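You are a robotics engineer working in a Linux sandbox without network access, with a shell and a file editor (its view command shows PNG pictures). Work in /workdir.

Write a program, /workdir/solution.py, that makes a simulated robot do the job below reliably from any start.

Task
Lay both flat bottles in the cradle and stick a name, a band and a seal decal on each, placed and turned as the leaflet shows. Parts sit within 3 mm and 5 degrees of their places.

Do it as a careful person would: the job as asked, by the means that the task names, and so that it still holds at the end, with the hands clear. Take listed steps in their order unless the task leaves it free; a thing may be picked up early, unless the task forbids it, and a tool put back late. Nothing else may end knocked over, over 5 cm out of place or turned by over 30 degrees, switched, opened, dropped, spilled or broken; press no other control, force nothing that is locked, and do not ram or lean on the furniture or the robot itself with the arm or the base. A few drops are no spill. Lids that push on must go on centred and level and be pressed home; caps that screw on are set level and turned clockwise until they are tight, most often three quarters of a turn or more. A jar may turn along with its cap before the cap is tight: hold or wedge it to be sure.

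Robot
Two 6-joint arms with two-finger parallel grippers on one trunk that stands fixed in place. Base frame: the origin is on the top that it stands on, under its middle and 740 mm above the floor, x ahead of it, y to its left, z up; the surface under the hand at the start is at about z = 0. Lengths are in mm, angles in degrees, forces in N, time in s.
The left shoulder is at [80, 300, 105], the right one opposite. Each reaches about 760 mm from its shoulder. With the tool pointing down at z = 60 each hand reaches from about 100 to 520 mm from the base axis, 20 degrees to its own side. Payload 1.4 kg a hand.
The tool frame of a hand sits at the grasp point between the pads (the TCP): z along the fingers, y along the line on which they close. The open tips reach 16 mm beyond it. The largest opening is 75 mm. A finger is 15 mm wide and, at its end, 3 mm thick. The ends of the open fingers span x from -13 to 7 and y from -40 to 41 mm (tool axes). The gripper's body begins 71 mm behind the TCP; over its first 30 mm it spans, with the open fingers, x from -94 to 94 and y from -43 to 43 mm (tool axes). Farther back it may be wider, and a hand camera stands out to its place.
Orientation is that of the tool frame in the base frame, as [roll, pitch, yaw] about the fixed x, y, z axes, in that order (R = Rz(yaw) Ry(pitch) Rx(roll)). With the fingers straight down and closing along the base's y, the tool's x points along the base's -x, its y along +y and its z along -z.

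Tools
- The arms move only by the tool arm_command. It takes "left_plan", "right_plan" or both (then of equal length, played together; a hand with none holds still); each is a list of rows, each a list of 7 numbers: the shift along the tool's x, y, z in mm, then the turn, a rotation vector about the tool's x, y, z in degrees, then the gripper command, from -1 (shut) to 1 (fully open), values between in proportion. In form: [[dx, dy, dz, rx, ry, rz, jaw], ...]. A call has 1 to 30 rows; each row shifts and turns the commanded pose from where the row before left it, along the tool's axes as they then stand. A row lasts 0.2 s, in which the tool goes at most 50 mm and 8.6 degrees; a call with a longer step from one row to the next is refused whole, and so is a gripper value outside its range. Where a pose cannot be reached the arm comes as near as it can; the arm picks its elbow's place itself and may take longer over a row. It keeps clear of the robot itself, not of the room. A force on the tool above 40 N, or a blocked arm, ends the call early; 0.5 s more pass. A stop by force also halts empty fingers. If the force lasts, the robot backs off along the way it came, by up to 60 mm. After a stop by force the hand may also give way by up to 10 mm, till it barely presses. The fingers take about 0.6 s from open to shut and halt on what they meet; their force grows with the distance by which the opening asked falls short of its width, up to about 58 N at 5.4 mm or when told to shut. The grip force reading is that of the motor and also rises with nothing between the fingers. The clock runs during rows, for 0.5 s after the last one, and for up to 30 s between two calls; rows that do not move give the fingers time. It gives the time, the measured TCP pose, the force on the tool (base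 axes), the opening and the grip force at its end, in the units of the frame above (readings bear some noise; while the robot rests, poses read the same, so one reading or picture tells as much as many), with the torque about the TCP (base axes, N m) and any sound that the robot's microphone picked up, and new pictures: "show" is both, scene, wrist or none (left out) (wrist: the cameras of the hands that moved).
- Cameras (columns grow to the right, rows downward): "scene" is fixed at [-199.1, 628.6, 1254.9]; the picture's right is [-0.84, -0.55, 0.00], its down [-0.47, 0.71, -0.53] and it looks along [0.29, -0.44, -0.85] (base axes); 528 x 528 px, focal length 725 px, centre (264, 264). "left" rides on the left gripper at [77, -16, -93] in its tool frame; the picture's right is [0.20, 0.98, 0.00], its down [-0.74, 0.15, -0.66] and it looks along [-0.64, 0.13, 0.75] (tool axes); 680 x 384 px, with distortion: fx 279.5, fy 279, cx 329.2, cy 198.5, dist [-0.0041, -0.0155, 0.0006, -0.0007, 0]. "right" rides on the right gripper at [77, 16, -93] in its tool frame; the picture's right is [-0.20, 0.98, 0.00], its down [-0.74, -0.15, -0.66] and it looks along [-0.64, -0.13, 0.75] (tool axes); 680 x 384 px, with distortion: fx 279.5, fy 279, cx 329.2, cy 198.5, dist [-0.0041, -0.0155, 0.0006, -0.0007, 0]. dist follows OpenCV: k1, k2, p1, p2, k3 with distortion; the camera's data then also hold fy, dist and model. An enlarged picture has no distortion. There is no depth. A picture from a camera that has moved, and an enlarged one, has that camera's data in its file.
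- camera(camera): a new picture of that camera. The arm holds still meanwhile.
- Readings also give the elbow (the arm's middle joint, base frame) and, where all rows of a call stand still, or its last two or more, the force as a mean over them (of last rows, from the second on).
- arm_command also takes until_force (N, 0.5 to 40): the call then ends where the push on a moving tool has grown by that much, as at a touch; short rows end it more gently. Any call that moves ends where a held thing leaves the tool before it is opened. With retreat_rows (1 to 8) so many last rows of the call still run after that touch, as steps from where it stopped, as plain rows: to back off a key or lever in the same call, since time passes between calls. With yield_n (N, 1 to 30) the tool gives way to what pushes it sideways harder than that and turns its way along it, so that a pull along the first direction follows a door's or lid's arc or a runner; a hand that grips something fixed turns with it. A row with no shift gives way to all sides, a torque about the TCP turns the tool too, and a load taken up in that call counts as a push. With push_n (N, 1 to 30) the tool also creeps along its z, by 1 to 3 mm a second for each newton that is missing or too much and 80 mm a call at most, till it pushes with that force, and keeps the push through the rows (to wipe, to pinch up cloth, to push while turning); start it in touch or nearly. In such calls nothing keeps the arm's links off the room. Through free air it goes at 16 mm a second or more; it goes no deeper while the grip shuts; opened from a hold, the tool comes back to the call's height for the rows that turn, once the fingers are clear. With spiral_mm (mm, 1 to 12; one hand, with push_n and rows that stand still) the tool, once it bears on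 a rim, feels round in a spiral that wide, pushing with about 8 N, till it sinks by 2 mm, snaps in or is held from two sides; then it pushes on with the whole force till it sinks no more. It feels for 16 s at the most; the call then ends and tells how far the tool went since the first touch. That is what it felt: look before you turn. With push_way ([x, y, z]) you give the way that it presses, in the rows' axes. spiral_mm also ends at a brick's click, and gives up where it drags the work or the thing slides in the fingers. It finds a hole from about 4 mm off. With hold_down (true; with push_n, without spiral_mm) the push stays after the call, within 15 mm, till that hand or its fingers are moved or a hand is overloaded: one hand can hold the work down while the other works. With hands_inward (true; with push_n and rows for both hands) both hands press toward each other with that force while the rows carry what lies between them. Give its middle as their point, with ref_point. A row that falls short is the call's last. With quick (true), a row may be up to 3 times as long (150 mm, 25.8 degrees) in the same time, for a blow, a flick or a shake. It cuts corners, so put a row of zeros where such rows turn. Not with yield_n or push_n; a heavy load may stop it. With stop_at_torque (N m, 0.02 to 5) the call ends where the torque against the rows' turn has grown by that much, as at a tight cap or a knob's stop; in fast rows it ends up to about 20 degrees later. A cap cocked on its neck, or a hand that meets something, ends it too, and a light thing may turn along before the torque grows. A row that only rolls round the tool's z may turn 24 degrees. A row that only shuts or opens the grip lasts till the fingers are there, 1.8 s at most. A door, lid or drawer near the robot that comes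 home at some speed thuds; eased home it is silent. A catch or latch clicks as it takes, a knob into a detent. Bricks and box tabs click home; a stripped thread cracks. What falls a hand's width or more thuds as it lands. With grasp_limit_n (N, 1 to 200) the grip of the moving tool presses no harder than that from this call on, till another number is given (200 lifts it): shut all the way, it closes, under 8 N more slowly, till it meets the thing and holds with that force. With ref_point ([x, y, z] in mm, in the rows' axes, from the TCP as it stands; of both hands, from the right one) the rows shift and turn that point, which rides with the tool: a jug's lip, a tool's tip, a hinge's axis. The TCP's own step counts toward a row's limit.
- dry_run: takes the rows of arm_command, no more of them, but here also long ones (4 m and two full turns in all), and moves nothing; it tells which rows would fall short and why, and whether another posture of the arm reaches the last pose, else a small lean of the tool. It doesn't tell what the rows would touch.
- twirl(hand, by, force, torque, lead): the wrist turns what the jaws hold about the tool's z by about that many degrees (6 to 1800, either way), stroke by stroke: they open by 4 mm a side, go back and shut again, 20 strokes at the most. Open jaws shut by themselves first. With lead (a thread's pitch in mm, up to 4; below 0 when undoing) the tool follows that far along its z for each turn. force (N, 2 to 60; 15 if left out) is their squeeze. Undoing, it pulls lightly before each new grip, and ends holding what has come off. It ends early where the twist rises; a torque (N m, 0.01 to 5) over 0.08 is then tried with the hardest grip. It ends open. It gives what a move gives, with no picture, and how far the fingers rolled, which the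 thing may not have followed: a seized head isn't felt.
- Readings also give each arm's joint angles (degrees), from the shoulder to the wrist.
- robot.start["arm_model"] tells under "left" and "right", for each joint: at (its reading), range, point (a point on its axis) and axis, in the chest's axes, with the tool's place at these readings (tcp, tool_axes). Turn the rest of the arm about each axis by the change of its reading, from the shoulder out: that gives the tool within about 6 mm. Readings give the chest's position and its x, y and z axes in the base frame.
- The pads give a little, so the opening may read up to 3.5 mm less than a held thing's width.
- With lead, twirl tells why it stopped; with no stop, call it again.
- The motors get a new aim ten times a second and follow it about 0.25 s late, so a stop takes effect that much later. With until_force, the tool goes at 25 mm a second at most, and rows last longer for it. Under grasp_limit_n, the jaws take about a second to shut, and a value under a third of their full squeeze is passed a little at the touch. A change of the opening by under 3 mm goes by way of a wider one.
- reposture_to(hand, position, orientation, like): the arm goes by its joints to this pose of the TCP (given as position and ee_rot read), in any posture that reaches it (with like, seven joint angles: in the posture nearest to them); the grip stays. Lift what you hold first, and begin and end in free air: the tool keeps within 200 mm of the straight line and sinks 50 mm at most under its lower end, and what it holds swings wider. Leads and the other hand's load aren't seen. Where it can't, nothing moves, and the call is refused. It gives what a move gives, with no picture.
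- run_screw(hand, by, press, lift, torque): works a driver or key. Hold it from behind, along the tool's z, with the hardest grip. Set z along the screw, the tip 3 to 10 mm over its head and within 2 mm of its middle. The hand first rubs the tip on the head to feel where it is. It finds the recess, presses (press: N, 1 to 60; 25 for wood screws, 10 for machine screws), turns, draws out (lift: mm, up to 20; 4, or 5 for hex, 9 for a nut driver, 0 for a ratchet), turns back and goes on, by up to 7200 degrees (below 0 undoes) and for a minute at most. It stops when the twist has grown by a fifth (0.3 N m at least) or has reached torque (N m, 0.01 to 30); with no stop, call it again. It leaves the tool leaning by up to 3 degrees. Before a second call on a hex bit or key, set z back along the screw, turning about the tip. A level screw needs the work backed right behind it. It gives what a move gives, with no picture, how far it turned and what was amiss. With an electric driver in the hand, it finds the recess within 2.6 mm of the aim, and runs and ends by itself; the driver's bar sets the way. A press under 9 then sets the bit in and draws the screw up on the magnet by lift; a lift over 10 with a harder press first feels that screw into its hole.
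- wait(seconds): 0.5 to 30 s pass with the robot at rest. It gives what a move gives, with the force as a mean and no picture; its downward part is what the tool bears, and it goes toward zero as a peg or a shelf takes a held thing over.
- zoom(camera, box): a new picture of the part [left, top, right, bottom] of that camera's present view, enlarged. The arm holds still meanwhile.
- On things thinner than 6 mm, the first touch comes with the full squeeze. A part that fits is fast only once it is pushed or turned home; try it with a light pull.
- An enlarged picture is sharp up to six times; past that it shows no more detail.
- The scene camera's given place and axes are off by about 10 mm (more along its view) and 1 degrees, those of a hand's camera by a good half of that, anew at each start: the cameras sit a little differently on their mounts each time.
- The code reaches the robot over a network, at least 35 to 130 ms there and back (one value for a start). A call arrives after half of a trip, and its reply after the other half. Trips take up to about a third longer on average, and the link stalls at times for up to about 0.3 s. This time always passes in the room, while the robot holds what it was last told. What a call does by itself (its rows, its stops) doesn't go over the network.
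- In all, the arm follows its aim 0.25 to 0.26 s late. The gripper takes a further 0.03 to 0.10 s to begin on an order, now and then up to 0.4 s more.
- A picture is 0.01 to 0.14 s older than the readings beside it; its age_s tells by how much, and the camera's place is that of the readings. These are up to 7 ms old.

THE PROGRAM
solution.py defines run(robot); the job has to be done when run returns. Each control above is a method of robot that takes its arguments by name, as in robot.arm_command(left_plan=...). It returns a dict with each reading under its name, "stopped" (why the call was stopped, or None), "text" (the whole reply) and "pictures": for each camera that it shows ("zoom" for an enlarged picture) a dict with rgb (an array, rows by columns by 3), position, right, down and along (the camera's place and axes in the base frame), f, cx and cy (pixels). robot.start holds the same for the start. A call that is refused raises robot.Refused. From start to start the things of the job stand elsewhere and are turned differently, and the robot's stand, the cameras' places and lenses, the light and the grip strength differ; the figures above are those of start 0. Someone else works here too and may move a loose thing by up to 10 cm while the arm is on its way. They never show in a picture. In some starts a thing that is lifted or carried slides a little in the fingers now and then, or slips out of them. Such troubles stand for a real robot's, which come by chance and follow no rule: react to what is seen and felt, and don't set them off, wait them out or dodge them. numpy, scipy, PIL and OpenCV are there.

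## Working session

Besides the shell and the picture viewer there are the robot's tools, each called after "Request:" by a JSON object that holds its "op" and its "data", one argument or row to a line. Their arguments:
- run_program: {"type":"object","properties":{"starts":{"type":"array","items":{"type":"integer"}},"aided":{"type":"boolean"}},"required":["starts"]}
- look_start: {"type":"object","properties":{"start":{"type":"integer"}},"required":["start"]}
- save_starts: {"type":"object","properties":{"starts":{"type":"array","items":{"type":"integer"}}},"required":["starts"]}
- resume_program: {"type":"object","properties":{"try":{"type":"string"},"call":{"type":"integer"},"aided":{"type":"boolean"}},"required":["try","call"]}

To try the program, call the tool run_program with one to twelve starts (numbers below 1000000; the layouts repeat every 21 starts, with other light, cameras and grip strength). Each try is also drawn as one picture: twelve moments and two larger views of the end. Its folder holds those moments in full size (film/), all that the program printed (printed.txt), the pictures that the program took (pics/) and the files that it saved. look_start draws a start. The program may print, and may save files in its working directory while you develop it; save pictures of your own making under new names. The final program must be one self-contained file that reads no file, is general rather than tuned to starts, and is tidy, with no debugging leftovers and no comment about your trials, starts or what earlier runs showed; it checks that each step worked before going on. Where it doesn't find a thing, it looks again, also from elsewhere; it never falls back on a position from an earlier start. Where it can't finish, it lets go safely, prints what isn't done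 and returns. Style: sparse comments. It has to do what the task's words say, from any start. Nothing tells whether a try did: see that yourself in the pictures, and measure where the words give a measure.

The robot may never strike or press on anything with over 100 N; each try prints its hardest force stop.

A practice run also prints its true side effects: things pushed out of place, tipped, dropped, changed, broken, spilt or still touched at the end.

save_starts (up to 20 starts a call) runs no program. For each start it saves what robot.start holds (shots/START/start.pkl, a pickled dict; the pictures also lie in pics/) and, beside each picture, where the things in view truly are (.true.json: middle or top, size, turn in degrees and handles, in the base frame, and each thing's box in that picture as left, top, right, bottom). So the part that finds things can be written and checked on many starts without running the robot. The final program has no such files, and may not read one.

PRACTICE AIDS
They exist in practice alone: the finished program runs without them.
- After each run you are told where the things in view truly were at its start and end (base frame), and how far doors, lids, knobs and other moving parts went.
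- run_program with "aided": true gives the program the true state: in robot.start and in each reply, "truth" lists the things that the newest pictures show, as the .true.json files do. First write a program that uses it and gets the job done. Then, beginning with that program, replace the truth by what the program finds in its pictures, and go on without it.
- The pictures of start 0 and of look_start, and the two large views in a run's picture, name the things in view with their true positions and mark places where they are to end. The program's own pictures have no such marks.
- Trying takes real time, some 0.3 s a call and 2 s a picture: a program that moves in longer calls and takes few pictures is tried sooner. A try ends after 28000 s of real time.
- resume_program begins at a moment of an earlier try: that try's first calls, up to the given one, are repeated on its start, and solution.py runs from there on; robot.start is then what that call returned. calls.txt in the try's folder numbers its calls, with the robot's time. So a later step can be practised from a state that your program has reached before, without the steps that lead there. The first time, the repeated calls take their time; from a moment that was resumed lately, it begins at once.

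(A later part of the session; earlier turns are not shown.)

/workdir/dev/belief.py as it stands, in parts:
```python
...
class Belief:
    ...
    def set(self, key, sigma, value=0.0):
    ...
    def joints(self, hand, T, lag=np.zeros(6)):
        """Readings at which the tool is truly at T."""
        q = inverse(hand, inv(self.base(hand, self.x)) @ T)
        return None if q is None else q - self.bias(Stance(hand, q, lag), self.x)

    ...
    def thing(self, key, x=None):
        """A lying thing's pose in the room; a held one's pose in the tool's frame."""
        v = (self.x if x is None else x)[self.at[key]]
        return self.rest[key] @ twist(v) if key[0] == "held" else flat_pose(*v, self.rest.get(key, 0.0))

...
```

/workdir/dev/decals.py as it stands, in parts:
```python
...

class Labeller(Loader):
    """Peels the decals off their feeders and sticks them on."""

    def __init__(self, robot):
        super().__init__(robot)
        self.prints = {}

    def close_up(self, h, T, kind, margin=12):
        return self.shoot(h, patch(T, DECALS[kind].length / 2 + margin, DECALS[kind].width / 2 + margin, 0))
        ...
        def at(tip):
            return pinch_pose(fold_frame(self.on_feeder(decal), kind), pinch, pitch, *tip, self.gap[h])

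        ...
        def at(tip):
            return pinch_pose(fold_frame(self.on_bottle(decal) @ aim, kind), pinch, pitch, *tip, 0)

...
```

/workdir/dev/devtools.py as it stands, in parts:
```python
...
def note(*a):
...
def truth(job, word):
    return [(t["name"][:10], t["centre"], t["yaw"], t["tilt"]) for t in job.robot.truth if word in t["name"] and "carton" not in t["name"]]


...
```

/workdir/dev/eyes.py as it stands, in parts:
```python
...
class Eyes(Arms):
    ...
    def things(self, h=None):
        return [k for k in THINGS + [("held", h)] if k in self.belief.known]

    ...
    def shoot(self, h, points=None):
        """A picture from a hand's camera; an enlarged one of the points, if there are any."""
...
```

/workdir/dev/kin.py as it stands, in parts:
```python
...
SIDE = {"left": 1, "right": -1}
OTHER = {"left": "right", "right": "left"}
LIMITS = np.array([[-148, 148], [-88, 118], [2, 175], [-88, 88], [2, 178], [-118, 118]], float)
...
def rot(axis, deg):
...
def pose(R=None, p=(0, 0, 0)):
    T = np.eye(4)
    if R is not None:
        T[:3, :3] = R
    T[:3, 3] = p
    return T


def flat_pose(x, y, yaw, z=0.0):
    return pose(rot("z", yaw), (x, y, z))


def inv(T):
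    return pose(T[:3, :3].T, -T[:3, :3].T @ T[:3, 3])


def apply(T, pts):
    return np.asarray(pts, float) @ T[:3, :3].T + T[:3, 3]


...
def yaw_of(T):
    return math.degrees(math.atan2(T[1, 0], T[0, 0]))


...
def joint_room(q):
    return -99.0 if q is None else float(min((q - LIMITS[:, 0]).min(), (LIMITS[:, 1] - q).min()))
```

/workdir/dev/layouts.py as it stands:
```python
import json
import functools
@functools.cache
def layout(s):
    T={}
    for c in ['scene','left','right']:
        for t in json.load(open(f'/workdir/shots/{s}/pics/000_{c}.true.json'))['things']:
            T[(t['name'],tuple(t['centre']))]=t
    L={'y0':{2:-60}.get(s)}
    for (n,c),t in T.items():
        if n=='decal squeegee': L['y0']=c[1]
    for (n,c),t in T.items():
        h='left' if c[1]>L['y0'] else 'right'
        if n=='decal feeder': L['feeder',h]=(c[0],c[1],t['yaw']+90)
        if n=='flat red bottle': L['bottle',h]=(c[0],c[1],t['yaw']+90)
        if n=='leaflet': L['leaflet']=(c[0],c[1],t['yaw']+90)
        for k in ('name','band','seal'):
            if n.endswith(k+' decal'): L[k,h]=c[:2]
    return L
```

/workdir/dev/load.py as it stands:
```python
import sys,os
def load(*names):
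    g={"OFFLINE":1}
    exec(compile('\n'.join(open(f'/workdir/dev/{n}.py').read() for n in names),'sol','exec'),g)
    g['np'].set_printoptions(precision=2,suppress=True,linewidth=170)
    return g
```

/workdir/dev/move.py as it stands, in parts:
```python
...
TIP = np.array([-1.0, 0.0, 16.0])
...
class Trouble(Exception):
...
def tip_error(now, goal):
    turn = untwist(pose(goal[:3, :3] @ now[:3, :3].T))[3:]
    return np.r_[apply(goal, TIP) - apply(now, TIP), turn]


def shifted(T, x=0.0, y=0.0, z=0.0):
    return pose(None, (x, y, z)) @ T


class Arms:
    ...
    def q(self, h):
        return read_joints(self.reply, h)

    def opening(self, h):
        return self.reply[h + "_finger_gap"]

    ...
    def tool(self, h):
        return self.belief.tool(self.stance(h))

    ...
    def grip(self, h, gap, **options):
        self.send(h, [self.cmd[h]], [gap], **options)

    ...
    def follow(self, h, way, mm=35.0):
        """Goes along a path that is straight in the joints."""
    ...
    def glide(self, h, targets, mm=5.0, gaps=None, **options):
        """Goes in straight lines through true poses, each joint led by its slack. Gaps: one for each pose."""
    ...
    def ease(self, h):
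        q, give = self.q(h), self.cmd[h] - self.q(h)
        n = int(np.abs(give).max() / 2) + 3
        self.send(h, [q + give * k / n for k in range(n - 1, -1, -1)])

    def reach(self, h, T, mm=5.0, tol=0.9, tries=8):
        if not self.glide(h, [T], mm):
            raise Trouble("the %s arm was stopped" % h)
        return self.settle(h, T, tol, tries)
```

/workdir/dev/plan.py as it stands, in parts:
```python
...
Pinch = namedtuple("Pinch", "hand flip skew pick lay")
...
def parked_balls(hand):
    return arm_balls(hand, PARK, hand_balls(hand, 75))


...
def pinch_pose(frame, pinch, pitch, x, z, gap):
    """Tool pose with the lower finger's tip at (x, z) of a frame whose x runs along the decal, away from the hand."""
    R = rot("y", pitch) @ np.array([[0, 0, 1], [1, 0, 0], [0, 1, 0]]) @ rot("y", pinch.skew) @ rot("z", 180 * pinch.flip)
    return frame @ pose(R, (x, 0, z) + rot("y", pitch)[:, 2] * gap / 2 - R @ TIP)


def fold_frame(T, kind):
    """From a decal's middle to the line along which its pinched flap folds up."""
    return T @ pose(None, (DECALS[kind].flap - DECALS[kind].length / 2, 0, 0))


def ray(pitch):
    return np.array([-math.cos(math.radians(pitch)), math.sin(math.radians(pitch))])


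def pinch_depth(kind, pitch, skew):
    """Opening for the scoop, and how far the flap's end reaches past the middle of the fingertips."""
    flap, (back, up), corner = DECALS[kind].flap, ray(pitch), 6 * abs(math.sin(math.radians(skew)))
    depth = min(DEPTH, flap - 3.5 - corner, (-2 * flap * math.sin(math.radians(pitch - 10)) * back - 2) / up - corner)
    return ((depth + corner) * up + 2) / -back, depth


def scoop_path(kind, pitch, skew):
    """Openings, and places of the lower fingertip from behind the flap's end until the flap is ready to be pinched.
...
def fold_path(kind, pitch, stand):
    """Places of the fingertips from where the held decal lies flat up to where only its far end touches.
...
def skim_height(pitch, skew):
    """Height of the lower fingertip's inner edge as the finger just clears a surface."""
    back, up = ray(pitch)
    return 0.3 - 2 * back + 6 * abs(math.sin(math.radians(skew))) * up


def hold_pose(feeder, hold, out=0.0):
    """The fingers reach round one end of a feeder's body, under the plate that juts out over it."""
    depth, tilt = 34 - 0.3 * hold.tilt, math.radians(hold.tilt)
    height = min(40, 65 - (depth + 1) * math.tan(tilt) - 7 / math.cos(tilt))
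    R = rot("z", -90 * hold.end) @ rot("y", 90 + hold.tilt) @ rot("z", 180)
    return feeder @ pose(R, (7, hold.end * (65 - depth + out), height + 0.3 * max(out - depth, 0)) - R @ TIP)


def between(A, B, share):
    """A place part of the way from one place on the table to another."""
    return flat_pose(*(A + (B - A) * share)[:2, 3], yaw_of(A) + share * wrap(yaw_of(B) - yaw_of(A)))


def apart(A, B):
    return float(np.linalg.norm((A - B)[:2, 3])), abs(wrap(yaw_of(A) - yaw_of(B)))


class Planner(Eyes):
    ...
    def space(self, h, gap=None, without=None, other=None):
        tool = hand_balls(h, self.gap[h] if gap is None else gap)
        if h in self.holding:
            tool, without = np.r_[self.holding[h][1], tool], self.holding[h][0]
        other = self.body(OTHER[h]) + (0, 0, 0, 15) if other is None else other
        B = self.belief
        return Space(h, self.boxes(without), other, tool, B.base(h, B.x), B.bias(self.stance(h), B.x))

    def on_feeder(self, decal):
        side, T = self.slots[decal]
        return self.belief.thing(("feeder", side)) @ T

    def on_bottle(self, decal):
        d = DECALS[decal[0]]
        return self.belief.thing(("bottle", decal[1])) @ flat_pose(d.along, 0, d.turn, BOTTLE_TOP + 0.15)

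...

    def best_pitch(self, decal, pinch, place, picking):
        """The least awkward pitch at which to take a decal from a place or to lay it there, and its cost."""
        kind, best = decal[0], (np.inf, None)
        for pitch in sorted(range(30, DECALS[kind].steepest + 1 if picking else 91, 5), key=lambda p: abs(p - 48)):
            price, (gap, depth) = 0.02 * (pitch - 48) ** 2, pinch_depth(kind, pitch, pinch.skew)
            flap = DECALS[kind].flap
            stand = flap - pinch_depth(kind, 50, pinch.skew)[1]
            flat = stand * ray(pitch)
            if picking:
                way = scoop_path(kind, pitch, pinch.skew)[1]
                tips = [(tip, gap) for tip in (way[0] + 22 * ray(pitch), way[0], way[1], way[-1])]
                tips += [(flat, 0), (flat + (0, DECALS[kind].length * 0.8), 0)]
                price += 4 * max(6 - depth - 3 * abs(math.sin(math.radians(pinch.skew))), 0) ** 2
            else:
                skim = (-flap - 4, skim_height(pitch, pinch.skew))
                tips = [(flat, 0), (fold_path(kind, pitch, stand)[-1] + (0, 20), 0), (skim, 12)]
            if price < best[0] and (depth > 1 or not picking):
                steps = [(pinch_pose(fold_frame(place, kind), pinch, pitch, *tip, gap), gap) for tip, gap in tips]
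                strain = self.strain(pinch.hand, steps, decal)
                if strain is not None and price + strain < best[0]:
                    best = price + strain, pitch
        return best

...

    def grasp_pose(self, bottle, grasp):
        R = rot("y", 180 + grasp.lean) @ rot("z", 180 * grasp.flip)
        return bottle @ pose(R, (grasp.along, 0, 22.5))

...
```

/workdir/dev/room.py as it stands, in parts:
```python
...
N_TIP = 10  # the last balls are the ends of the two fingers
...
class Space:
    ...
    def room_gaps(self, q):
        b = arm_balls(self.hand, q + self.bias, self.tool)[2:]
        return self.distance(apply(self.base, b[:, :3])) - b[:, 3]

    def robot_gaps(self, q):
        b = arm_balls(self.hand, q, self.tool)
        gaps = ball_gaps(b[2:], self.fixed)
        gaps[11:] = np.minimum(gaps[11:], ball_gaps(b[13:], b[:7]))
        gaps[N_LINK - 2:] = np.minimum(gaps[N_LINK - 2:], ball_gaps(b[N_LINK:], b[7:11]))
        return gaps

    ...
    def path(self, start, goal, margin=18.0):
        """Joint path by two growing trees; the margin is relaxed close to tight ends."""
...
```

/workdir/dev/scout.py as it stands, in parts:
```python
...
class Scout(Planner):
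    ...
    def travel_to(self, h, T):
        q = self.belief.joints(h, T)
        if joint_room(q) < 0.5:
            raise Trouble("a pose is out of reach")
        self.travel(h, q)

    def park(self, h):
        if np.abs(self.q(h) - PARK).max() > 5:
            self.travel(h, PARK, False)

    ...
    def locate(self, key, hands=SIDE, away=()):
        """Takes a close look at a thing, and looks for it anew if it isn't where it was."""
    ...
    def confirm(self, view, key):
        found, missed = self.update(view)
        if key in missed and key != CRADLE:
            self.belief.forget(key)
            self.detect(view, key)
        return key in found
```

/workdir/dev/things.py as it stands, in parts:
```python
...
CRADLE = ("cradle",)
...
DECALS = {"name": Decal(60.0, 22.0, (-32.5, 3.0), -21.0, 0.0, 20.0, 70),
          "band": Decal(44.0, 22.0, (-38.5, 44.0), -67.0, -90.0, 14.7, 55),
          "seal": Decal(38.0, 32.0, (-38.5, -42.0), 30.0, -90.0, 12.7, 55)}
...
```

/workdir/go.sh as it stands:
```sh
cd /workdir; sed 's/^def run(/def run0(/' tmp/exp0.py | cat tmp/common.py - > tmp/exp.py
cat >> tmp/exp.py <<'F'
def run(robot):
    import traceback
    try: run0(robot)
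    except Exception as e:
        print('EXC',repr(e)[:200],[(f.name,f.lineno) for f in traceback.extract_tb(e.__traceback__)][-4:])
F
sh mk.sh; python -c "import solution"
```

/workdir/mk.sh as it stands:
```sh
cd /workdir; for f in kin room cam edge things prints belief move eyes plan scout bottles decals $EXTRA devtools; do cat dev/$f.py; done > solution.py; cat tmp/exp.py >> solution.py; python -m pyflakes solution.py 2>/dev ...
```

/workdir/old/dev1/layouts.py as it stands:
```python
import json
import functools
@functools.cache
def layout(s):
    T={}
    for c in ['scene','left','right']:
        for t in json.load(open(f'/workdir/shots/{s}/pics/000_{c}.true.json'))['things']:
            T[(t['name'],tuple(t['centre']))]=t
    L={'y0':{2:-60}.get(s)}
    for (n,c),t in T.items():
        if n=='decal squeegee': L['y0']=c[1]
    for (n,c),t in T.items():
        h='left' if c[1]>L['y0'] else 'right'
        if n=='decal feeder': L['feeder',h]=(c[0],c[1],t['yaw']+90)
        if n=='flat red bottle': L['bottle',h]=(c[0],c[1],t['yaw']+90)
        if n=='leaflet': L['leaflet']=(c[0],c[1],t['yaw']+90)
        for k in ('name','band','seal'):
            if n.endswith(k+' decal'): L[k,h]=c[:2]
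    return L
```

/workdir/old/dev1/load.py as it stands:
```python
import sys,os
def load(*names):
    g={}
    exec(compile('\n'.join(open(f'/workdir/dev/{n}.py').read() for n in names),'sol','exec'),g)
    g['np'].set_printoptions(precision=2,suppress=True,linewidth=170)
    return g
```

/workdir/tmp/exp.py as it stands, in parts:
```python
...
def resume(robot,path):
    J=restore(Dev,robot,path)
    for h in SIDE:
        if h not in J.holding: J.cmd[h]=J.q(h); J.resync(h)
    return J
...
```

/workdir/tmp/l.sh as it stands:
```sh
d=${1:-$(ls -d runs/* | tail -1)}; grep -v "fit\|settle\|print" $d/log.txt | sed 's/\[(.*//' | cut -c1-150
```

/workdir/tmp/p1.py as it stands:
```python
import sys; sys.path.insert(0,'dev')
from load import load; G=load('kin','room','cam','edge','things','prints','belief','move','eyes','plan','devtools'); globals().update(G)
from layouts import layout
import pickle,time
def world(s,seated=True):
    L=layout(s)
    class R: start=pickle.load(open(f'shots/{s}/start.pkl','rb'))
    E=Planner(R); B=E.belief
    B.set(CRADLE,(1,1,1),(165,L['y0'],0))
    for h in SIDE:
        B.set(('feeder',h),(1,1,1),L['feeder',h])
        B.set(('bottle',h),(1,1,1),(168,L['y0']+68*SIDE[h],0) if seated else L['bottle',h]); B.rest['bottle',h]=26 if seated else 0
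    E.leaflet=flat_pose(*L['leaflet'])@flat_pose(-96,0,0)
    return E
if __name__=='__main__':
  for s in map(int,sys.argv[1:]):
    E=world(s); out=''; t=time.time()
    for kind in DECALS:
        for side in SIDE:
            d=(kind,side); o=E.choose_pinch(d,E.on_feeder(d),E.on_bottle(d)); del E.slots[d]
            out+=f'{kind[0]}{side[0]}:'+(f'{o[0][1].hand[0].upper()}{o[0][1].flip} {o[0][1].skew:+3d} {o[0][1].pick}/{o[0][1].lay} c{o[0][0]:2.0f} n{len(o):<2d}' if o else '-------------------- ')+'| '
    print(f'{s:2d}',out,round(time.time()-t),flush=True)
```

```bash
cd /workdir && cat > tmp/p6.py <<'E'
import sys; sys.path.insert(0,'tmp')
from p1 import *
for s,side in ((3,'left'),(7,'left'),(8,'right'),(9,'left'),(11,'right')):
  for seated in (True,False):
    E=world(s,seated); key=('feeder',side); F=E.belief.thing(key); print(s,side,layout(s)[key],'seated',seated)
    for h,end in ((side,SIDE[side]),(OTHER[side],-SIDE[side])):
      if h==side and not seated: continue
      for tilt in (70,65,55,45):
        for o in (0,30):
            T=hold_pose(F,Hold(h,end,tilt),o); q=E.belief.joints(h,T)
            if q is None: print('  none'); continue
            S=E.space(h,75,key,parked_balls(OTHER[h])); r=S.room_gaps(q)[:-N_TIP]; b=S.robot_gaps(q)
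            print('  ',h[0],tilt,o,q.round(),'jr',round(joint_room(q)),'room',r.min().round(),r.argmin()+2,'robot',b.min().round(),b.argmin()+2,end='\n' if o else ' |')
E
python tmp/p6.py
```

```text
3 left (174.0, 163.0, 9.0) seated True
   l 70 0 [-10. -38. 159.  59.  70.  89.] jr 16 room 38.0 45 robot -2.0 36 |   l 70 30 [-27. -34. 157.  63.  71.  71.] jr 18 room 43.0 45 robot -10.0 40
   l 65 0 [-17. -36. 159.  61.  65.  81.] jr 16 room 43.0 45 robot -2.0 36 |   l 65 30 [-33. -30. 156.  65.  67.  64.] jr 19 room 48.0 45 robot -12.0 40
   l 55 0 [-28. -28. 159.  62.  57.  67.] jr 16 room 37.0 37 robot -3.0 36 |   l 55 30 [-42. -21. 155.  67.  61.  51.] jr 20 room 41.0 37 robot -13.0 40
   l 45 0 [-36. -16. 159.  62.  51.  54.] jr 16 room 26.0 37 robot -5.0 36 |   l 45 30 [-48.  -9. 154.  67.  57.  41.] jr 21 room 29.0 37 robot -11.0 40
   r 70 0 [ 65.  18. 115.  30.  79. 148.] jr -30 room -15.0 37 robot 102.0 39 |   r 70 30 [ 62.  12. 120.  30.  78. 145.] jr -27 room -16.0 45 robot 103.0 45
   r 65 0 [ 64.  15. 119.  25.  76. 147.] jr -29 room -15.0 37 robot 103.0 39 |   r 65 30 [ 61.  10. 124.  25.  75. 144.] jr -26 room -11.0 45 robot 105.0 45
   r 55 0 [ 62.  12. 127.  11.  70. 148.] jr -30 room -22.0 37 robot 102.0 39 |   r 55 30 [ 58.   7. 132.  12.  68. 145.] jr -27 room -12.0 39 robot 105.0 39
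   r 45 0 [ 60.  12. 135.  -5.  63. 150.] jr -32 room -28.0 21 robot 99.0 39 |   r 45 30 [ 56.   7. 139.  -3.  61. 147.] jr -29 room -21.0 39 robot 102.0 39
3 left (174.0, 163.0, 9.0) seated False
   r 70 0 [ 65.  18. 115.  30.  79. 148.] jr -30 room 1.0 38 robot 102.0 39 |   r 70 30 [ 62.  12. 120.  30.  78. 145.] jr -27 room 0.0 44 robot 103.0 45
   r 65 0 [ 64.  15. 119.  25.  76. 147.] jr -29 room 3.0 36 robot 103.0 39 |   r 65 30 [ 61.  10. 124.  25.  75. 144.] jr -26 room 5.0 44 robot 105.0 45
   r 55 0 [ 62.  12. 127.  11.  70. 148.] jr -30 room -2.0 36 robot 102.0 39 |   r 55 30 [ 58.   7. 132.  12.  68. 145.] jr -27 room 4.0 36 robot 105.0 39
   r 45 0 [ 60.  12. 135.  -5.  63. 150.] jr -32 room -12.0 20 robot 99.0 39 |   r 45 30 [ 56.   7. 139.  -3.  61. 147.] jr -29 room -10.0 20 robot 102.0 39
7 left (140.0, 148.0, 35.0) seated True
   l 70 0 [  98.  -78.  164.   78.  104. -139.] jr -21 room 39.0 44 robot -56.0 31 |   l 70 30 [-171.  -62.  163.   93.  104.  -44.] jr -23 room 45.0 44 robot -61.0 18
   l 65 0 [ 130.  -76.  164.   85.  114. -106.] jr 3 room 44.0 44 robot -56.0 31 |   l 65 30 [-154.  -54.  163.   93.  102.  -27.] jr -6 room 49.0 44 robot -62.0 18
   l 55 0 [-166.  -53.  167.   94.  112.  -35.] jr -18 room 38.0 36 robot -53.0 18 |   l 55 30 [-142.  -38.  164.   88.  100.  -14.] jr 0 room 42.0 36 robot -68.0 18
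   l 45 0 [-149.  -33.  170.   85.  107.  -17.] jr -1 room 27.0 36 robot -67.0 17 |   l 45 30 [-138.  -21.  165.   81.   99.   -9.] jr 7 room 30.0 36 robot -65.0 18
   r 70 0 [ 62.  24. 105.  41.  72. 118.] jr 0 room -15.0 37 robot 110.0 53 |   r 70 30 [ 57.  21. 107.  43.  71. 114.] jr 4 room -16.0 45 robot 116.0 55
   r 65 0 [ 60.  23. 107.  38.  67. 117.] jr 1 room -15.0 37 robot 111.0 53 |   r 65 30 [ 56.  20. 109.  40.  67. 113.] jr 5 room -11.0 45 robot 117.0 55
   r 55 0 [ 57.  22. 112.  31.  58. 116.] jr 2 room -22.0 37 robot 113.0 53 |   r 55 30 [ 52.  20. 113.  34.  57. 111.] jr 7 room -12.0 39 robot 118.0 57
   r 45 0 [ 55.  22. 117.  22.  48. 117.] jr 1 room -28.0 21 robot 114.0 53 |   r 45 30 [ 50.  21. 117.  27.  47. 111.] jr 7 room -20.0 39 robot 119.0 57
7 left (140.0, 148.0, 35.0) seated False
   r 70 0 [ 62.  24. 105.  41.  72. 118.] jr 0 room 1.0 37 robot 110.0 53 |   r 70 30 [ 57.  21. 107.  43.  71. 114.] jr 4 room 6.0 45 robot 116.0 55
   r 65 0 [ 60.  23. 107.  38.  67. 117.] jr 1 room 1.0 37 robot 111.0 53 |   r 65 30 [ 56.  20. 109.  40.  67. 113.] jr 5 room 6.0 37 robot 117.0 55
   r 55 0 [ 57.  22. 112.  31.  58. 116.] jr 2 room -6.0 37 robot 113.0 53 |   r 55 30 [ 52.  20. 113.  34.  57. 111.] jr 7 room -2.0 37 robot 118.0 57
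   r 45 0 [ 55.  22. 117.  22.  48. 117.] jr 1 room -12.0 21 robot 114.0 53 |   r 45 30 [ 50.  21. 117.  27.  47. 111.] jr 7 room -15.0 37 robot 119.0 57
8 right (156.0, -208.0, 1.0) seated True
   r 70 0 [-31. -25. 154.  61.  73.  57.] jr 21 room 38.0 44 robot -7.0 43 |   r 70 30 [-41. -19. 150.  63.  75.  46.] jr 25 room 44.0 44 robot -9.0 43
   r 65 0 [-35. -21. 152.  64.  70.  51.] jr 23 room 43.0 44 robot -10.0 43 |   r 65 30 [-44. -15. 148.  66.  73.  42.] jr 22 room 48.0 44 robot -9.0 43
   r 55 0 [-42. -11. 150.  67.  65.  41.] jr 21 room 37.0 36 robot -12.0 43 |   r 55 30 [-50.  -6. 145.  69.  69.  34.] jr 19 room 41.0 36 robot -6.0 43
   r 45 0 [-46.  -0. 149.  68.  61.  33.] jr 20 room 26.0 36 robot -11.0 43 |   r 45 30 [-53.   5. 143.  71.  65.  27.] jr 17 room 29.0 36 robot -3.0 43
   l 70 0 [ 74.  22. 109.  29.  85. 166.] jr -48 room -9.0 37 robot 76.0 36 |   l 70 30 [ 73.  15. 116.  28.  85. 165.] jr -47 room -9.0 36 robot 65.0 36
   l 65 0 [ 74.  19. 114.  22.  84. 166.] jr -48 room -11.0 37 robot 75.0 36 |   l 65 30 [ 72.  13. 121.  21.  83. 165.] jr -47 room -9.0 36 robot 64.0 36
   l 55 0 [ 73.  15. 124.   6.  81. 167.] jr -49 room -14.0 37 robot 72.0 36 |   l 55 30 [ 71.   9. 130.   6.  80. 165.] jr -47 room -17.0 36 robot 63.0 36
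   l 45 0 [ 72.  14. 133. -12.  78. 168.] jr -50 room -27.0 21 robot 69.0 36 |   l 45 30 [ 70.   9. 139. -12.  77. 166.] jr -48 room -27.0 37 robot 59.0 36
8 right (156.0, -208.0, 1.0) seated False
   l 70 0 [ 74.  22. 109.  29.  85. 166.] jr -48 room 2.0 37 robot 76.0 36 |   l 70 30 [ 73.  15. 116.  28.  85. 165.] jr -47 room 4.0 45 robot 65.0 36
   l 65 0 [ 74.  19. 114.  22.  84. 166.] jr -48 room 3.0 37 robot 75.0 36 |   l 65 30 [ 72.  13. 121.  21.  83. 165.] jr -47 room 7.0 37 robot 64.0 36
   l 55 0 [ 73.  15. 124.   6.  81. 167.] jr -49 room -4.0 37 robot 72.0 36 |   l 55 30 [ 71.   9. 130.   6.  80. 165.] jr -47 room -1.0 37 robot 63.0 36
   l 45 0 [ 72.  14. 133. -12.  78. 168.] jr -50 room -16.0 37 robot 69.0 36 |   l 45 30 [ 70.   9. 139. -12.  77. 166.] jr -48 room -13.0 37 robot 59.0 36
9 left (158.0, 181.0, -2.0) seated True
   l 70 0 [-18. -29. 156.  60.  71.  69.] jr 19 room 38.0 45 robot -1.0 40 |   l 70 30 [-30. -24. 152.  62.  73.  56.] jr 23 room 43.0 45 robot -6.0 42
   l 65 0 [-23. -25. 154.  62.  67.  63.] jr 21 room 43.0 45 robot -3.0 40 |   l 65 30 [-35. -20. 150.  65.  70.  51.] jr 23 room 48.0 45 robot -8.0 42
   l 55 0 [-31. -16. 153.  64.  61.  51.] jr 22 room 37.0 37 robot -4.0 40 |   l 55 30 [-41. -10. 148.  67.  65.  41.] jr 21 room 41.0 37 robot -8.0 42
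   l 45 0 [-37.  -5. 152.  65.  57.  41.] jr 23 room 26.0 37 robot -3.0 42 |   l 45 30 [-45.   0. 147.  69.  61.  33.] jr 19 room 29.0 37 robot -7.0 42
   r 70 0 [ 73.  17. 116.  27.  85. 166.] jr -48 room -15.0 36 robot 66.0 37 |   r 70 30 [ 72.  10. 123.  27.  84. 165.] jr -47 room -10.0 37 robot 60.0 37
   r 65 0 [ 72.  14. 121.  20.  83. 166.] jr -48 room -15.0 37 robot 65.0 37 |   r 65 30 [ 71.   7. 127.  20.  83. 164.] jr -46 room -10.0 37 robot 59.0 37
   r 55 0 [ 71.  10. 130.   5.  81. 166.] jr -48 room -22.0 36 robot 62.0 37 |   r 55 30 [ 70.   4. 136.   5.  80. 165.] jr -47 room -18.0 37 robot 58.0 37
   r 45 0 [ 71.  10. 139. -13.  78. 167.] jr -49 room -28.0 21 robot 59.0 37 |   r 45 30 [ 69.   3. 145. -13.  76. 166.] jr -48 room -26.0 36 robot 54.0 37
9 left (158.0, 181.0, -2.0) seated False
   r 70 0 [ 73.  17. 116.  27.  85. 166.] jr -48 room 1.0 36 robot 66.0 37 |   r 70 30 [ 72.  10. 123.  27.  84. 165.] jr -47 room 0.0 44 robot 60.0 37
   r 65 0 [ 72.  14. 121.  20.  83. 166.] jr -48 room 1.0 36 robot 65.0 37 |   r 65 30 [ 71.   7. 127.  20.  83. 164.] jr -46 room 5.0 44 robot 59.0 37
   r 55 0 [ 71.  10. 130.   5.  81. 166.] jr -48 room -6.0 36 robot 62.0 37 |   r 55 30 [ 70.   4. 136.   5.  80. 165.] jr -47 room -2.0 36 robot 58.0 37
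   r 45 0 [ 71.  10. 139. -13.  78. 167.] jr -49 room -17.0 36 robot 59.0 37 |   r 45 30 [ 69.   3. 145. -13.  76. 166.] jr -48 room -14.0 36 robot 54.0 37
11 right (194.0, -183.0, -9.0) seated True
   r 70 0 [-18. -28. 155.  56.  70.  81.] jr 20 room 38.0 44 robot 13.0 39 |   r 70 30 [-31. -25. 152.  60.  71.  67.] jr 23 room 43.0 44 robot 6.0 41
   r 65 0 [-23. -26. 154.  58.  66.  75.] jr 21 room 43.0 44 robot 12.0 39 |   r 65 30 [-35. -21. 151.  62.  68.  61.] jr 24 room 48.0 44 robot 5.0 41
   r 55 0 [-32. -19. 154.  60.  58.  63.] jr 21 room 37.0 36 robot 11.0 41 |   r 55 30 [-43. -13. 150.  64.  61.  51.] jr 24 room 41.0 36 robot 5.0 41
   r 45 0 [-38.  -8. 153.  61.  52.  52.] jr 22 room 26.0 36 robot 12.0 41 |   r 45 30 [-48.  -3. 149.  66.  56.  41.] jr 22 room 29.0 36 robot 5.0 43
   l 70 0 [ 64.  23. 107.  33.  78. 146.] jr -28 room -14.0 36 robot 125.0 36 |   l 70 30 [ 61.  18. 113.  32.  78. 143.] jr -25 room -15.0 44 robot 125.0 38
   l 65 0 [ 62.  20. 111.  27.  75. 146.] jr -28 room -14.0 36 robot 125.0 36 |   l 65 30 [ 59.  15. 117.  27.  74. 143.] jr -25 room -10.0 44 robot 126.0 38
   l 55 0 [ 60.  17. 120.  13.  69. 147.] jr -29 room -21.0 36 robot 124.0 36 |   l 55 30 [ 57.  12. 125.  14.  67. 144.] jr -26 room -11.0 38 robot 125.0 38
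   l 45 0 [ 59.  17. 128.  -3.  63. 149.] jr -31 room -27.0 21 robot 121.0 36 |   l 45 30 [ 55.  12. 133.  -2.  60. 146.] jr -28 room -20.0 38 robot 123.0 38
11 right (194.0, -183.0, -9.0) seated False
   l 70 0 [ 64.  23. 107.  33.  78. 146.] jr -28 room 11.0 36 robot 125.0 36 |   l 70 30 [ 61.  18. 113.  32.  78. 143.] jr -25 room 11.0 44 robot 125.0 38
   l 65 0 [ 62.  20. 111.  27.  75. 146.] jr -28 room 11.0 36 robot 125.0 36 |   l 65 30 [ 59.  15. 117.  27.  74. 143.] jr -25 room 11.0 36 robot 126.0 38
   l 55 0 [ 60.  17. 120.  13.  69. 147.] jr -29 room 3.0 21 robot 124.0 36 |   l 55 30 [ 57.  12. 125.  14.  67. 144.] jr -26 room 4.0 36 robot 125.0 38
   l 45 0 [ 59.  17. 128.  -3.  63. 149.] jr -31 room -11.0 21 robot 121.0 36 |   l 45 30 [ 55.  12. 133.  -2.  60. 146.] jr -28 room -8.0 21 robot 123.0 38
```

```bash
cd /workdir && cat > tmp/p6.py <<'E'
import sys; sys.path.insert(0,'tmp')
from p1 import *
for s,side in ((3,'left'),(7,'left'),(8,'right'),(9,'left'),(11,'right'),(19,'right')):
    E=world(s); key=('feeder',side); F=E.belief.thing(key); e=SIDE[side]; h=side; print(s,side,layout(s)[key])
    S=E.space(h,75,key,parked_balls(OTHER[h]))
    def gap(F,tilt):
        T=hold_pose(F,Hold(h,e,tilt)); out=[]
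        for b in (0,35):
            q=E.belief.joints(h,T@pose(None,(0,0,-b))); out.append(-99 if joint_room(q)<2 else round(S.robot_gaps(q).min()))
        return out
    for nm,piv in (('skew',(7,55*e)),('push',(7,25*e))):
        P=flat_pose(*piv,0)
        print('  ',nm,[(sk,gap(F@P@flat_pose(0,0,-e*sk)@inv(P),65)) for sk in (0,10,15,20,30,45,60)])
    print('   return',[((dx,sk),gap(shifted(F@flat_pose(0,0,-e*sk),dx),65)) for dx in (20,35) for sk in (10,20)])
E
python tmp/p6.py
```

```text
3 left (174.0, 163.0, 9.0)
   skew [(0, [-2, -20]), (10, [6, -6]), (15, [8, 0]), (20, [11, 6]), (30, [18, 17]), (45, [25, 29]), (60, [37, 43])]
   push [(0, [-2, -20]), (10, [10, -1]), (15, [15, 8]), (20, [20, 16]), (30, [32, 32]), (45, [47, 52]), (60, [66, 72])]
   return [((20, 10), [31, 23]), ((20, 20), [47, 45]), ((35, 10), [45, 38]), ((35, 20), [62, 59])]
7 left (140.0, 148.0, 35.0)
   skew [(0, [-56, -99]), (10, [-99, -99]), (15, [-56, -99]), (20, [-49, -99]), (30, [-40, -99]), (45, [-27, -45]), (60, [-13, -26])]
   push [(0, [-56, -99]), (10, [-57, -99]), (15, [-51, -99]), (20, [-44, -99]), (30, [-33, -49]), (45, [-10, -27]), (60, [4, -1])]
   return [((20, 10), [-41, -99]), ((20, 20), [-26, -46]), ((35, 10), [-28, -53]), ((35, 20), [-15, -35])]
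8 right (156.0, -208.0, 1.0)
   skew [(0, [-10, -11]), (10, [-6, -4]), (15, [-3, 0]), (20, [0, 4]), (30, [8, 14]), (45, [22, 27]), (60, [33, 38])]
   push [(0, [-10, -11]), (10, [-1, 1]), (15, [4, 7]), (20, [10, 14]), (30, [22, 28]), (45, [41, 47]), (60, [59, 62])]
   return [((20, 10), [22, 25]), ((20, 20), [37, 42]), ((35, 10), [37, 40]), ((35, 20), [52, 57])]
9 left (158.0, 181.0, -2.0)
   skew [(0, [-3, -11]), (10, [3, 1]), (15, [5, 5]), (20, [7, 9]), (30, [13, 17]), (45, [25, 31]), (60, [39, 43])]
   push [(0, [-3, -11]), (10, [8, 6]), (15, [12, 12]), (20, [17, 19]), (30, [28, 32]), (45, [47, 53]), (60, [66, 70])]
   return [((20, 10), [30, 30]), ((20, 20), [44, 47]), ((35, 10), [44, 44]), ((35, 20), [58, 62])]
11 right (194.0, -183.0, -9.0)
   skew [(0, [12, 1]), (10, [18, 13]), (15, [22, 19]), (20, [25, 24]), (30, [29, 33]), (45, [40, 45]), (60, [53, 58])]
   push [(0, [12, 1]), (10, [23, 18]), (15, [29, 27]), (20, [34, 34]), (30, [44, 48]), (45, [62, 68]), (60, [82, 87])]
   return [((20, 10), [46, 43]), ((20, 20), [62, 62]), ((35, 10), [60, 57]), ((35, 20), [77, 77])]
19 right (188.0, -151.0, 28.0)
   skew [(0, [72, 74]), (10, [78, 82]), (15, [82, 87]), (20, [86, 91]), (30, [94, 100]), (45, [102, 104]), (60, [88, 90])]
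   push [(0, [72, 74]), (10, [83, 88]), (15, [89, 94]), (20, [95, 101]), (30, [108, 114]), (45, [119, 118]), (60, [108, 106])]
   return [((20, 10), [106, 110]), ((20, 20), [122, 126]), ((35, 10), [120, 124]), ((35, 20), [135, 125])]
```

```bash
cd /workdir && python - <<'E'
s=open('dev/plan.py').read()
a=s.index('def hold_pose'); b=s.index('def between')
s=s[:a]+'''def hold_pose(feeder, hold, out=0.0, back=0.0):
    """The fingers reach round one end of a feeder's body, under the plate that juts out over it."""
    depth, tilt = 34 - 0.3 * hold.tilt, math.radians(hold.tilt)
    height = min(40, 65 - (depth + 1) * math.tan(tilt) - 7 / math.cos(tilt))
    R = rot("z", -90 * hold.end) @ rot("y", 90 + hold.tilt) @ rot("z", 180)
    return feeder @ pose(R, (7, hold.end * (65 - depth + out), height) - R @ (TIP + (0, 0, back)))


'''+s[b:]
a=s.index('    def best_pitch'); b=s.index('    def grasp_pose')
s=s[:a]+'''    def best_pitch(self, decal, pinch, place, picking, limit=np.inf):
        """The least awkward pitch at which to take a decal from a place or to lay it there, and its cost."""
        kind, best = decal[0], (limit, None)
        for pitch in sorted(range(30, DECALS[kind].steepest + 1 if picking else 91, 5), key=lambda p: abs(p - 48)):
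            price, (gap, depth) = 0.02 * (pitch - 48) ** 2, pinch_depth(kind, pitch, pinch.skew)
            flap = DECALS[kind].flap
            stand = flap - pinch_depth(kind, 50, pinch.skew)[1]
            flat = stand * ray(pitch)
            if picking:
                way = scoop_path(kind, pitch, pinch.skew)[1]
                tips = [(tip, gap) for tip in (way[0] + 22 * ray(pitch), way[0], way[1], way[-1])]
                tips += [(flat, 0), (flat + (0, DECALS[kind].length * 0.8), 0)]
                price += 4 * max(6 - depth - 3 * abs(math.sin(math.radians(pinch.skew))), 0) ** 2
                price += 15 * (pitch == DECALS[kind].steepest)
            else:
                skim = (-flap - 4, skim_height(pitch, pinch.skew))
                tips = [(flat, 0), (fold_path(kind, pitch, stand)[-1] + (0, 20), 0), (skim, 12)]
            if price < best[0] and (depth > 1 or not picking):
                steps = [(pinch_pose(fold_frame(place, kind), pinch, pitch, *tip, gap), gap) for tip, gap in tips]
                strain = self.strain(pinch.hand, steps, decal)
                if strain is not None and price + strain < best[0]:
                    best = price + strain, pitch
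        return best

    def ways_to_lay(self, decal):
        options = []
        for h, flip, skew in itertools.product(SIDE, (0, 1), range(-45, 46, 15)):
            cost, pitch = self.best_pitch(decal, Pinch(h, flip, skew, 0, 0), self.on_bottle(decal), False)
            if pitch is not None:
                options.append((cost + 0.35 * abs(skew) + 3 * (h != decal[1]), Pinch(h, flip, skew, 0, pitch)))
        return sorted(options)

    def choose_pinch(self, decal, lays, limit=np.inf):
        best = (limit, None)
        for cost, pinch in lays:
            more, pitch = self.best_pitch(decal, pinch, self.on_feeder(decal), True, best[0] - cost)
            if pitch is not None:
                best = cost + more, pinch._replace(pick=pitch)
        return best

'''+s[b:]
open('dev/plan.py','w').write(s)
E
cat > dev/feeders.py <<'E'


# ---------------------------------------------------------------- the feeders

FEEDER_RIM = np.array([(x, y, 0) for x in np.linspace(-41, 41, 5) for y in np.linspace(-66, 66, 7)])
MOST_LAG = np.array([6, 6, 6, 22, 22, 14])


class Mover(Loader):
    """Slides a feeder to where its decals are in reach, and back again."""

    def __init__(self, robot):
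        super().__init__(robot)
        self.homes = {}

    def floor_gap(self, key, T):
        """How far a feeder at T keeps from all else on the table."""
        thing = self.belief.thing
        boxes = [(thing(CRADLE), (-96, -112), (92, 112)), (thing(CRADLE), (135, -73), (165, 73))]
        boxes += [(thing(CRADLE), (x - 13, -136), (x + 13, 136)) for x in (-60, 60)]
        boxes.append((flat_pose(345, 0, 0), (0, -420), (300, 420)) if self.leaflet is None
                     else (self.leaflet, (-10, -218), (300, 218)))
        for other in self.things():
            if other not in (key, CRADLE):
                boxes.append((thing(other), *(((-62, -66), (41, 66)) if other[0] == "feeder" else ((-87, -29), (87, 29)))))
        gaps = []
        for B, low, high in boxes:
            p = apply(inv(B) @ T, FEEDER_RIM)[:, :2]
            gaps.append(np.linalg.norm(np.maximum(np.maximum(low - p, p - high), 0), axis=1).min())
        return min(gaps)

    def free_way(self, key, start, goal):
        need = min(10, self.floor_gap(key, start) - 1)
        return all(self.floor_gap(key, between(start, goal, k / 8)) > max(need, 1) for k in range(1, 9))

    def hold_strain(self, key, hold, place):
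        return self.strain(hold.hand, [(hold_pose(place, hold), 75), (hold_pose(place, hold, 10, 45), 75)], key)

    def choose_hold(self, key, goal):
        """The hold in which the feeder gets nearest to the goal, and the share of the way that it gets."""
        start, options = self.belief.thing(key), []
        for hold in itertools.starmap(Hold, itertools.product(SIDE, (1, -1), (65, 55, 45))):
            strains = []
            for share in np.linspace(0, 1, 11):
                strain = self.hold_strain(key, hold, between(start, goal, share))
                if strain is None or (share and strain > max(strains[0], 3)):
                    break
                strains.append(strain)
            if strains:
                options.append((-len(strains), max(strains) + 0.2 * abs(hold.tilt - 55), hold))
        return (min(options)[2], (-min(options)[0] - 1) / 10) if options else (None, 0.0)

    def lead(self, h, T, tries):
        """Drives a loaded arm to a true pose by leading it the more the farther it stays behind."""
        for _ in range(tries):
            q, miss = self.q(h), tip_error(self.tool(h), T)
            note("   lead", miss.round(1), (self.cmd[h] - q).round(1), self.reply[h + "_ft_force"])
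            if np.linalg.norm(miss[:3]) < 4 and abs(miss[5]) < 3:
                break
            lag = np.clip(self.cmd[h] - q + np.clip(self.belief.joints(h, T) - q, -5, 5), -MOST_LAG, MOST_LAG)
            if not self.follow(h, [self.cmd[h], np.clip(q + lag, LIMITS[:, 0] + 1, LIMITS[:, 1] - 1)], 6):
                raise Trouble("the feeder doesn't slide")

    def drag(self, key, hold, goal):
        h = hold.hand
        self.park(OTHER[h])
        self.grip(h, 75)
        self.travel_to(h, hold_pose(self.belief.thing(key), hold, 10, 45))
        for out, back in ((10, 45), (10, 0), (0, 0)):
            if not self.confirm(self.shoot(h), key):
                raise Trouble("the feeder isn't where it was")
            self.reach(h, hold_pose(self.belief.thing(key), hold, out, back), 4, 1.5, 3)
        self.grip(h, 0, grasp_limit_n=200)
        note("  held feeder", self.opening(h))
        start = self.belief.thing(key)
        grip, (mm, degrees) = inv(start) @ self.tool(h), apart(start, goal)
        try:
            if not 58 < self.opening(h) < 69:
                raise Trouble("the feeder wasn't grasped")
            n = int(max(mm / 15, degrees / 8)) + 1
            for k in range(1, n + 1):
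                self.lead(h, shifted(between(start, goal, k / n) @ grip, z=3), 2 if k < n else 6)
            note("  dragged", truth(self, "feeder"))
        finally:
            self.ease(h)
            T = self.tool(h) @ inv(grip)
            self.belief.set(key, (4, 4, 3), (*T[:2, 3], yaw_of(T)))
            self.grip(h, 75)
            self.confirm(self.shoot(h), key)
            self.glide(h, [hold_pose(self.belief.thing(key), hold, 10, back) for back in (0, 45)], 5)
E
sed -i 's/scout bottles decals/scout bottles feeders decals/' mk.sh; sed -i 's/class Labeller(Loader)/class Labeller(Mover)/' dev/decals.py
cat > tmp/exp0.py <<'E'
def run(robot):
    J=resume(robot,'/workdir/runs/046_start4/bottles.pkl'); J.homes={}
    for key,goals in ((('feeder','left'),[(295,170,0),(229,176,-4)]),(('feeder','right'),[(290,-230,-30)])):
      for g in goals:
        J.locate(key); G=flat_pose(*g); hold,share=J.choose_hold(key,G); print(hold,share,J.free_way(key,J.belief.thing(key),G))
        J.drag(key,hold,between(J.belief.thing(key),G,share)); J.locate(key); print(J.belief.x[J.belief.at[key]],truth(J,'feeder'))
E
sh go.sh
```

```text
(no output)
```

Request:
{"op": "resume_program", "data": {
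  "try": "046_start4",
  "call": 137,
  "aided": true
}}

```text
start 4: the program ran to its end; ended at 345 s after 93 calls; force stops 0; side effects: none; picture: runs/060_start4/film.png
truly, at the start (base frame, mm): flat red bottle middle [314.0, 345.0, 17.0], turned -78.0 degrees; band decal middle [194.0, 223.0, 75.0], turned -4.0 degrees; name decal middle [197.0, 182.0, 75.0], turned -94.0 degrees; blue seal decal middle [187.0, 138.0, 75.0], turned -4.0 degrees; flat red bottle middle [270.0, -455.0, 17.0], turned -71.0 degrees; band decal middle [266.0, -183.0, 75.0], turned -7.0 degrees; name decal middle [267.0, -225.0, 75.0], turned -97.0 degrees; green seal decal middle [255.0, -269.0, 75.0], turned -7.0 degrees; decal feeder middle [299.0, -232.0, 38.0], turned -97.0 degrees; name decal carton middle [560.0, -390.0, 35.0], turned -87.0 degrees; decal feeder middle [229.0, 176.0, 38.0], turned -94.0 degrees; leaflet middle [512.0, -58.0, 133.0], turned -87.0 degrees; decal squeegee middle [315.0, -60.0, 30.0], turned -90.0 degrees; seal decal carton middle [550.0, -565.0, 35.0], turned -95.0 degrees
truly, at the end (base frame, mm): flat red bottle middle [169.0, 9.0, 43.0], turned -90.0 degrees; flat red bottle middle [168.0, -127.0, 43.0], turned -90.0 degrees; band decal middle [271.0, -177.0, 75.0], turned -30.0 degrees; name decal middle [255.0, -215.0, 75.0], turned -120.0 degrees; green seal decal middle [228.0, -251.0, 75.0], turned -30.0 degrees; decal feeder middle [282.0, -234.0, 38.0], turned -120.0 degrees; decal squeegee middle [315.0, -60.0, 30.0], turned -90.0 degrees; leaflet middle [512.0, -58.0, 133.0], turned -87.0 degrees; name decal carton middle [560.0, -390.0, 35.0], turned -87.0 degrees; decal feeder middle [233.0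, 174.0, 38.0], turned -94.0 degrees; seal decal carton middle [550.0, -565.0, 35.0], turned -95.0 degrees
Hold(hand='left', end=1, tilt=55) 1.0 True
[290.08 173.1   -1.13] [('decal feed', [292.0, 168.0, 38.0], -92.0, 0), ('decal feed', [299.0, -232.0, 38.0], -97.0, 0)]
Hold(hand='left', end=1, tilt=55) 1.0 True
[231.34 178.79  -3.29] [('decal feed', [233.0, 174.0, 38.0], -94.0, 0), ('decal feed', [299.0, -232.0, 38.0], -97.0, 0)]
Hold(hand='right', end=-1, tilt=55) 1.0 True
[ 284.6  -228.03  -29.18] [('decal feed', [282.0, -234.0, 38.0], -120.0, 0), ('decal feed', [233.0, 174.0, 38.0], -94.0, 0)]
```

```bash
cd /workdir && sh tmp/l.sh | head -90
```

```text
155   held feeder 67.0
155    lead [12.8 -2.   3.  -0.  -0.   0.8] [ 0.1 -0.4  0.3 -0.5 -0.8  0.6] [1.4, 1.8, 0.0]
156    lead [11.9 -1.8  3.1 -0.5 -0.6  1.2] [ 0.8  0.3 -1.1 -1.3 -1.8  2.6] [-7.0, 4.6, 0.4]
157    lead [22.3 -3.9  2.8 -1.1 -0.9  2.5] [ 0.7  0.6 -1.6 -2.4 -3.5  4.2] [-6.9, 5.8, -1.7]
158    lead [19.2 -3.1  1.9 -1.4 -3.1  2.4] [ 0.9  0.8 -1.9 -6.1 -6.2  6.7] [-10.3, 9.3, 2.5]
159    lead [28.7 -2.9  1.3 -1.2 -4.   2.1] [ 0.6  0.6 -1.9 -9.8 -8.5  7.2] [-12.8, 10.1, 4.0]
160    lead [ 7.   6.9  1.7  1.1 -2.6 -0.3] [ -0.3  -0.   -2.5 -10.4  -7.8   5.8] [-11.8, 5.9, 0.6]
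161    lead [15.1  2.5  3.2  0.7  0.5  2.2] [-0.9 -0.7 -3.1 -9.3 -7.   6.8] [-12.5, -0.1, -4.6]
162    lead [-4.5 -0.2  3.   0.   0.7 -0.7] [-0.7 -1.  -3.5 -7.3 -6.6  6. ] [-10.8, 1.7, -7.2]
163    lead [ 8.3 -2.   2.8 -0.   0.7  0.2] [-0.7 -1.3 -3.6 -5.5 -6.3  5.1] [-8.1, -2.3, -9.7]
164    lead [ 1.2 -2.3  1.5 -1.1  0.5  0.8] [-0.6 -1.  -3.6 -5.4 -7.2  5.9] [-9.3, 0.8, -9.1]
164   dragged 
184   held feeder 67.0
184    lead [-11.7   0.5   3.   -0.   -0.   -0.6] [ 0.1 -0.9  0.3 -0.2 -0.2  0.3] [0.0, 0.9, -0.6]
185    lead [-10.    0.2   2.2  -0.3   1.   -1. ] [-0.2 -1.5  0.7  2.   0.  -1.5] [6.1, -1.0, -3.5]
186    lead [-20.9   0.6   1.6  -0.4   1.2  -1.8] [-0.5 -1.5  0.7  4.4  0.2 -3.4] [7.1, -4.1, -5.4]
187    lead [-13.2  -4.6   1.7  -0.6   1.5  -2.9] [ 0.1 -1.3  0.6  7.4  0.3 -6.1] [9.2, -4.4, -6.3]
188    lead [-22.   -3.7   1.4  -0.6   2.1  -2.1] [ 0.4 -1.   0.5 10.   0.3 -7.3] [8.3, -3.2, -7.9]
189    lead [ 1.3 -3.7  2.4 -1.   0.1  1.1] [ 0.5 -1.3  0.8  9.6 -0.8 -6. ] [6.7, 0.5, -7.9]
190    lead [-10.2  -3.4   2.4  -1.    0.1   0.4] [ 0.7 -1.6  1.   9.3 -2.  -4.6] [6.8, 1.6, -8.4]
191    lead [-1.5 -2.2  2.3 -0.9  0.1 -0.2] [ 0.6 -1.6  1.   9.9 -2.6 -5. ] [8.2, -1.1, -7.2]
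191    lead [-13.2  -1.7   2.3  -0.9   0.2  -0.8] [ 0.6 -1.6  1.   9.9 -2.6 -5. ] [8.2, -1.1, -7.2]
192    lead [-0.6 -2.6  2.3 -1.   0.2 -0.1] [ 0.6 -1.3  0.8 10.4 -3.4 -5.1] [7.8, -1.5, -9.3]
192   dragged 
214   held feeder 67.0
214    lead [-10.8  -1.    3.    0.    0.   -8. ] [ 0.1 -0.4  0.1 -0.8 -0.6  0.3] [1.4, -2.5, -0.1]
215    lead [-2.9  1.1  3.3  0.6  0.3 -3. ] [-0.5 -0.8  0.1 -1.2 -1.3  1.6] [2.1, -1.8, -0.4]
216    lead [-9.1  0.8  3.3  0.7  0.  -8.8] [-0.5 -1.  -0.  -0.6 -2.   2.3] [1.9, -0.9, -1.3]
217    lead [-1.2  0.2  3.6  0.5  0.2 -3.6] [-1.2 -1.2 -0.  -1.  -2.5  3.2] [3.5, 3.2, -4.2]
218    lead [-8.2  0.3  3.6  0.6  0.1 -9.1] [-1.3 -1.5 -0.4 -0.4 -3.   4.1] [2.5, 3.2, -6.9]
219    lead [-2.7 -0.3  3.5 -0.2  1.  -3.7] [-1.4 -1.2 -0.1  0.1 -2.4  5. ] [1.8, 2.0, -5.3]
220    lead [ 3.2 -3.   3.2 -0.5 -0.4  0. ] [-1.4 -1.2 -1.2  0.5 -2.1  4.8] [2.4, 6.0, -9.0]
221    lead [ 3.5 -2.7  3.2 -0.5 -0.6  0.2] [-1.4 -1.2 -2.1  0.8 -1.9  4.5] [1.9, 6.0, -10.5]
222    lead [ 3.4 -1.5  2.7 -0.4 -1.1  0.4] [-1.3 -1.3 -2.6  0.4 -2.1  3.8] [0.0, 5.3, -10.7]
223    lead [ 3.9 -0.5  2.1  0.  -1.3  0.2] [-1.2 -1.3 -2.7 -0.4 -2.8  3.5] [-0.7, 6.2, -10.8]
224   dragged 
```

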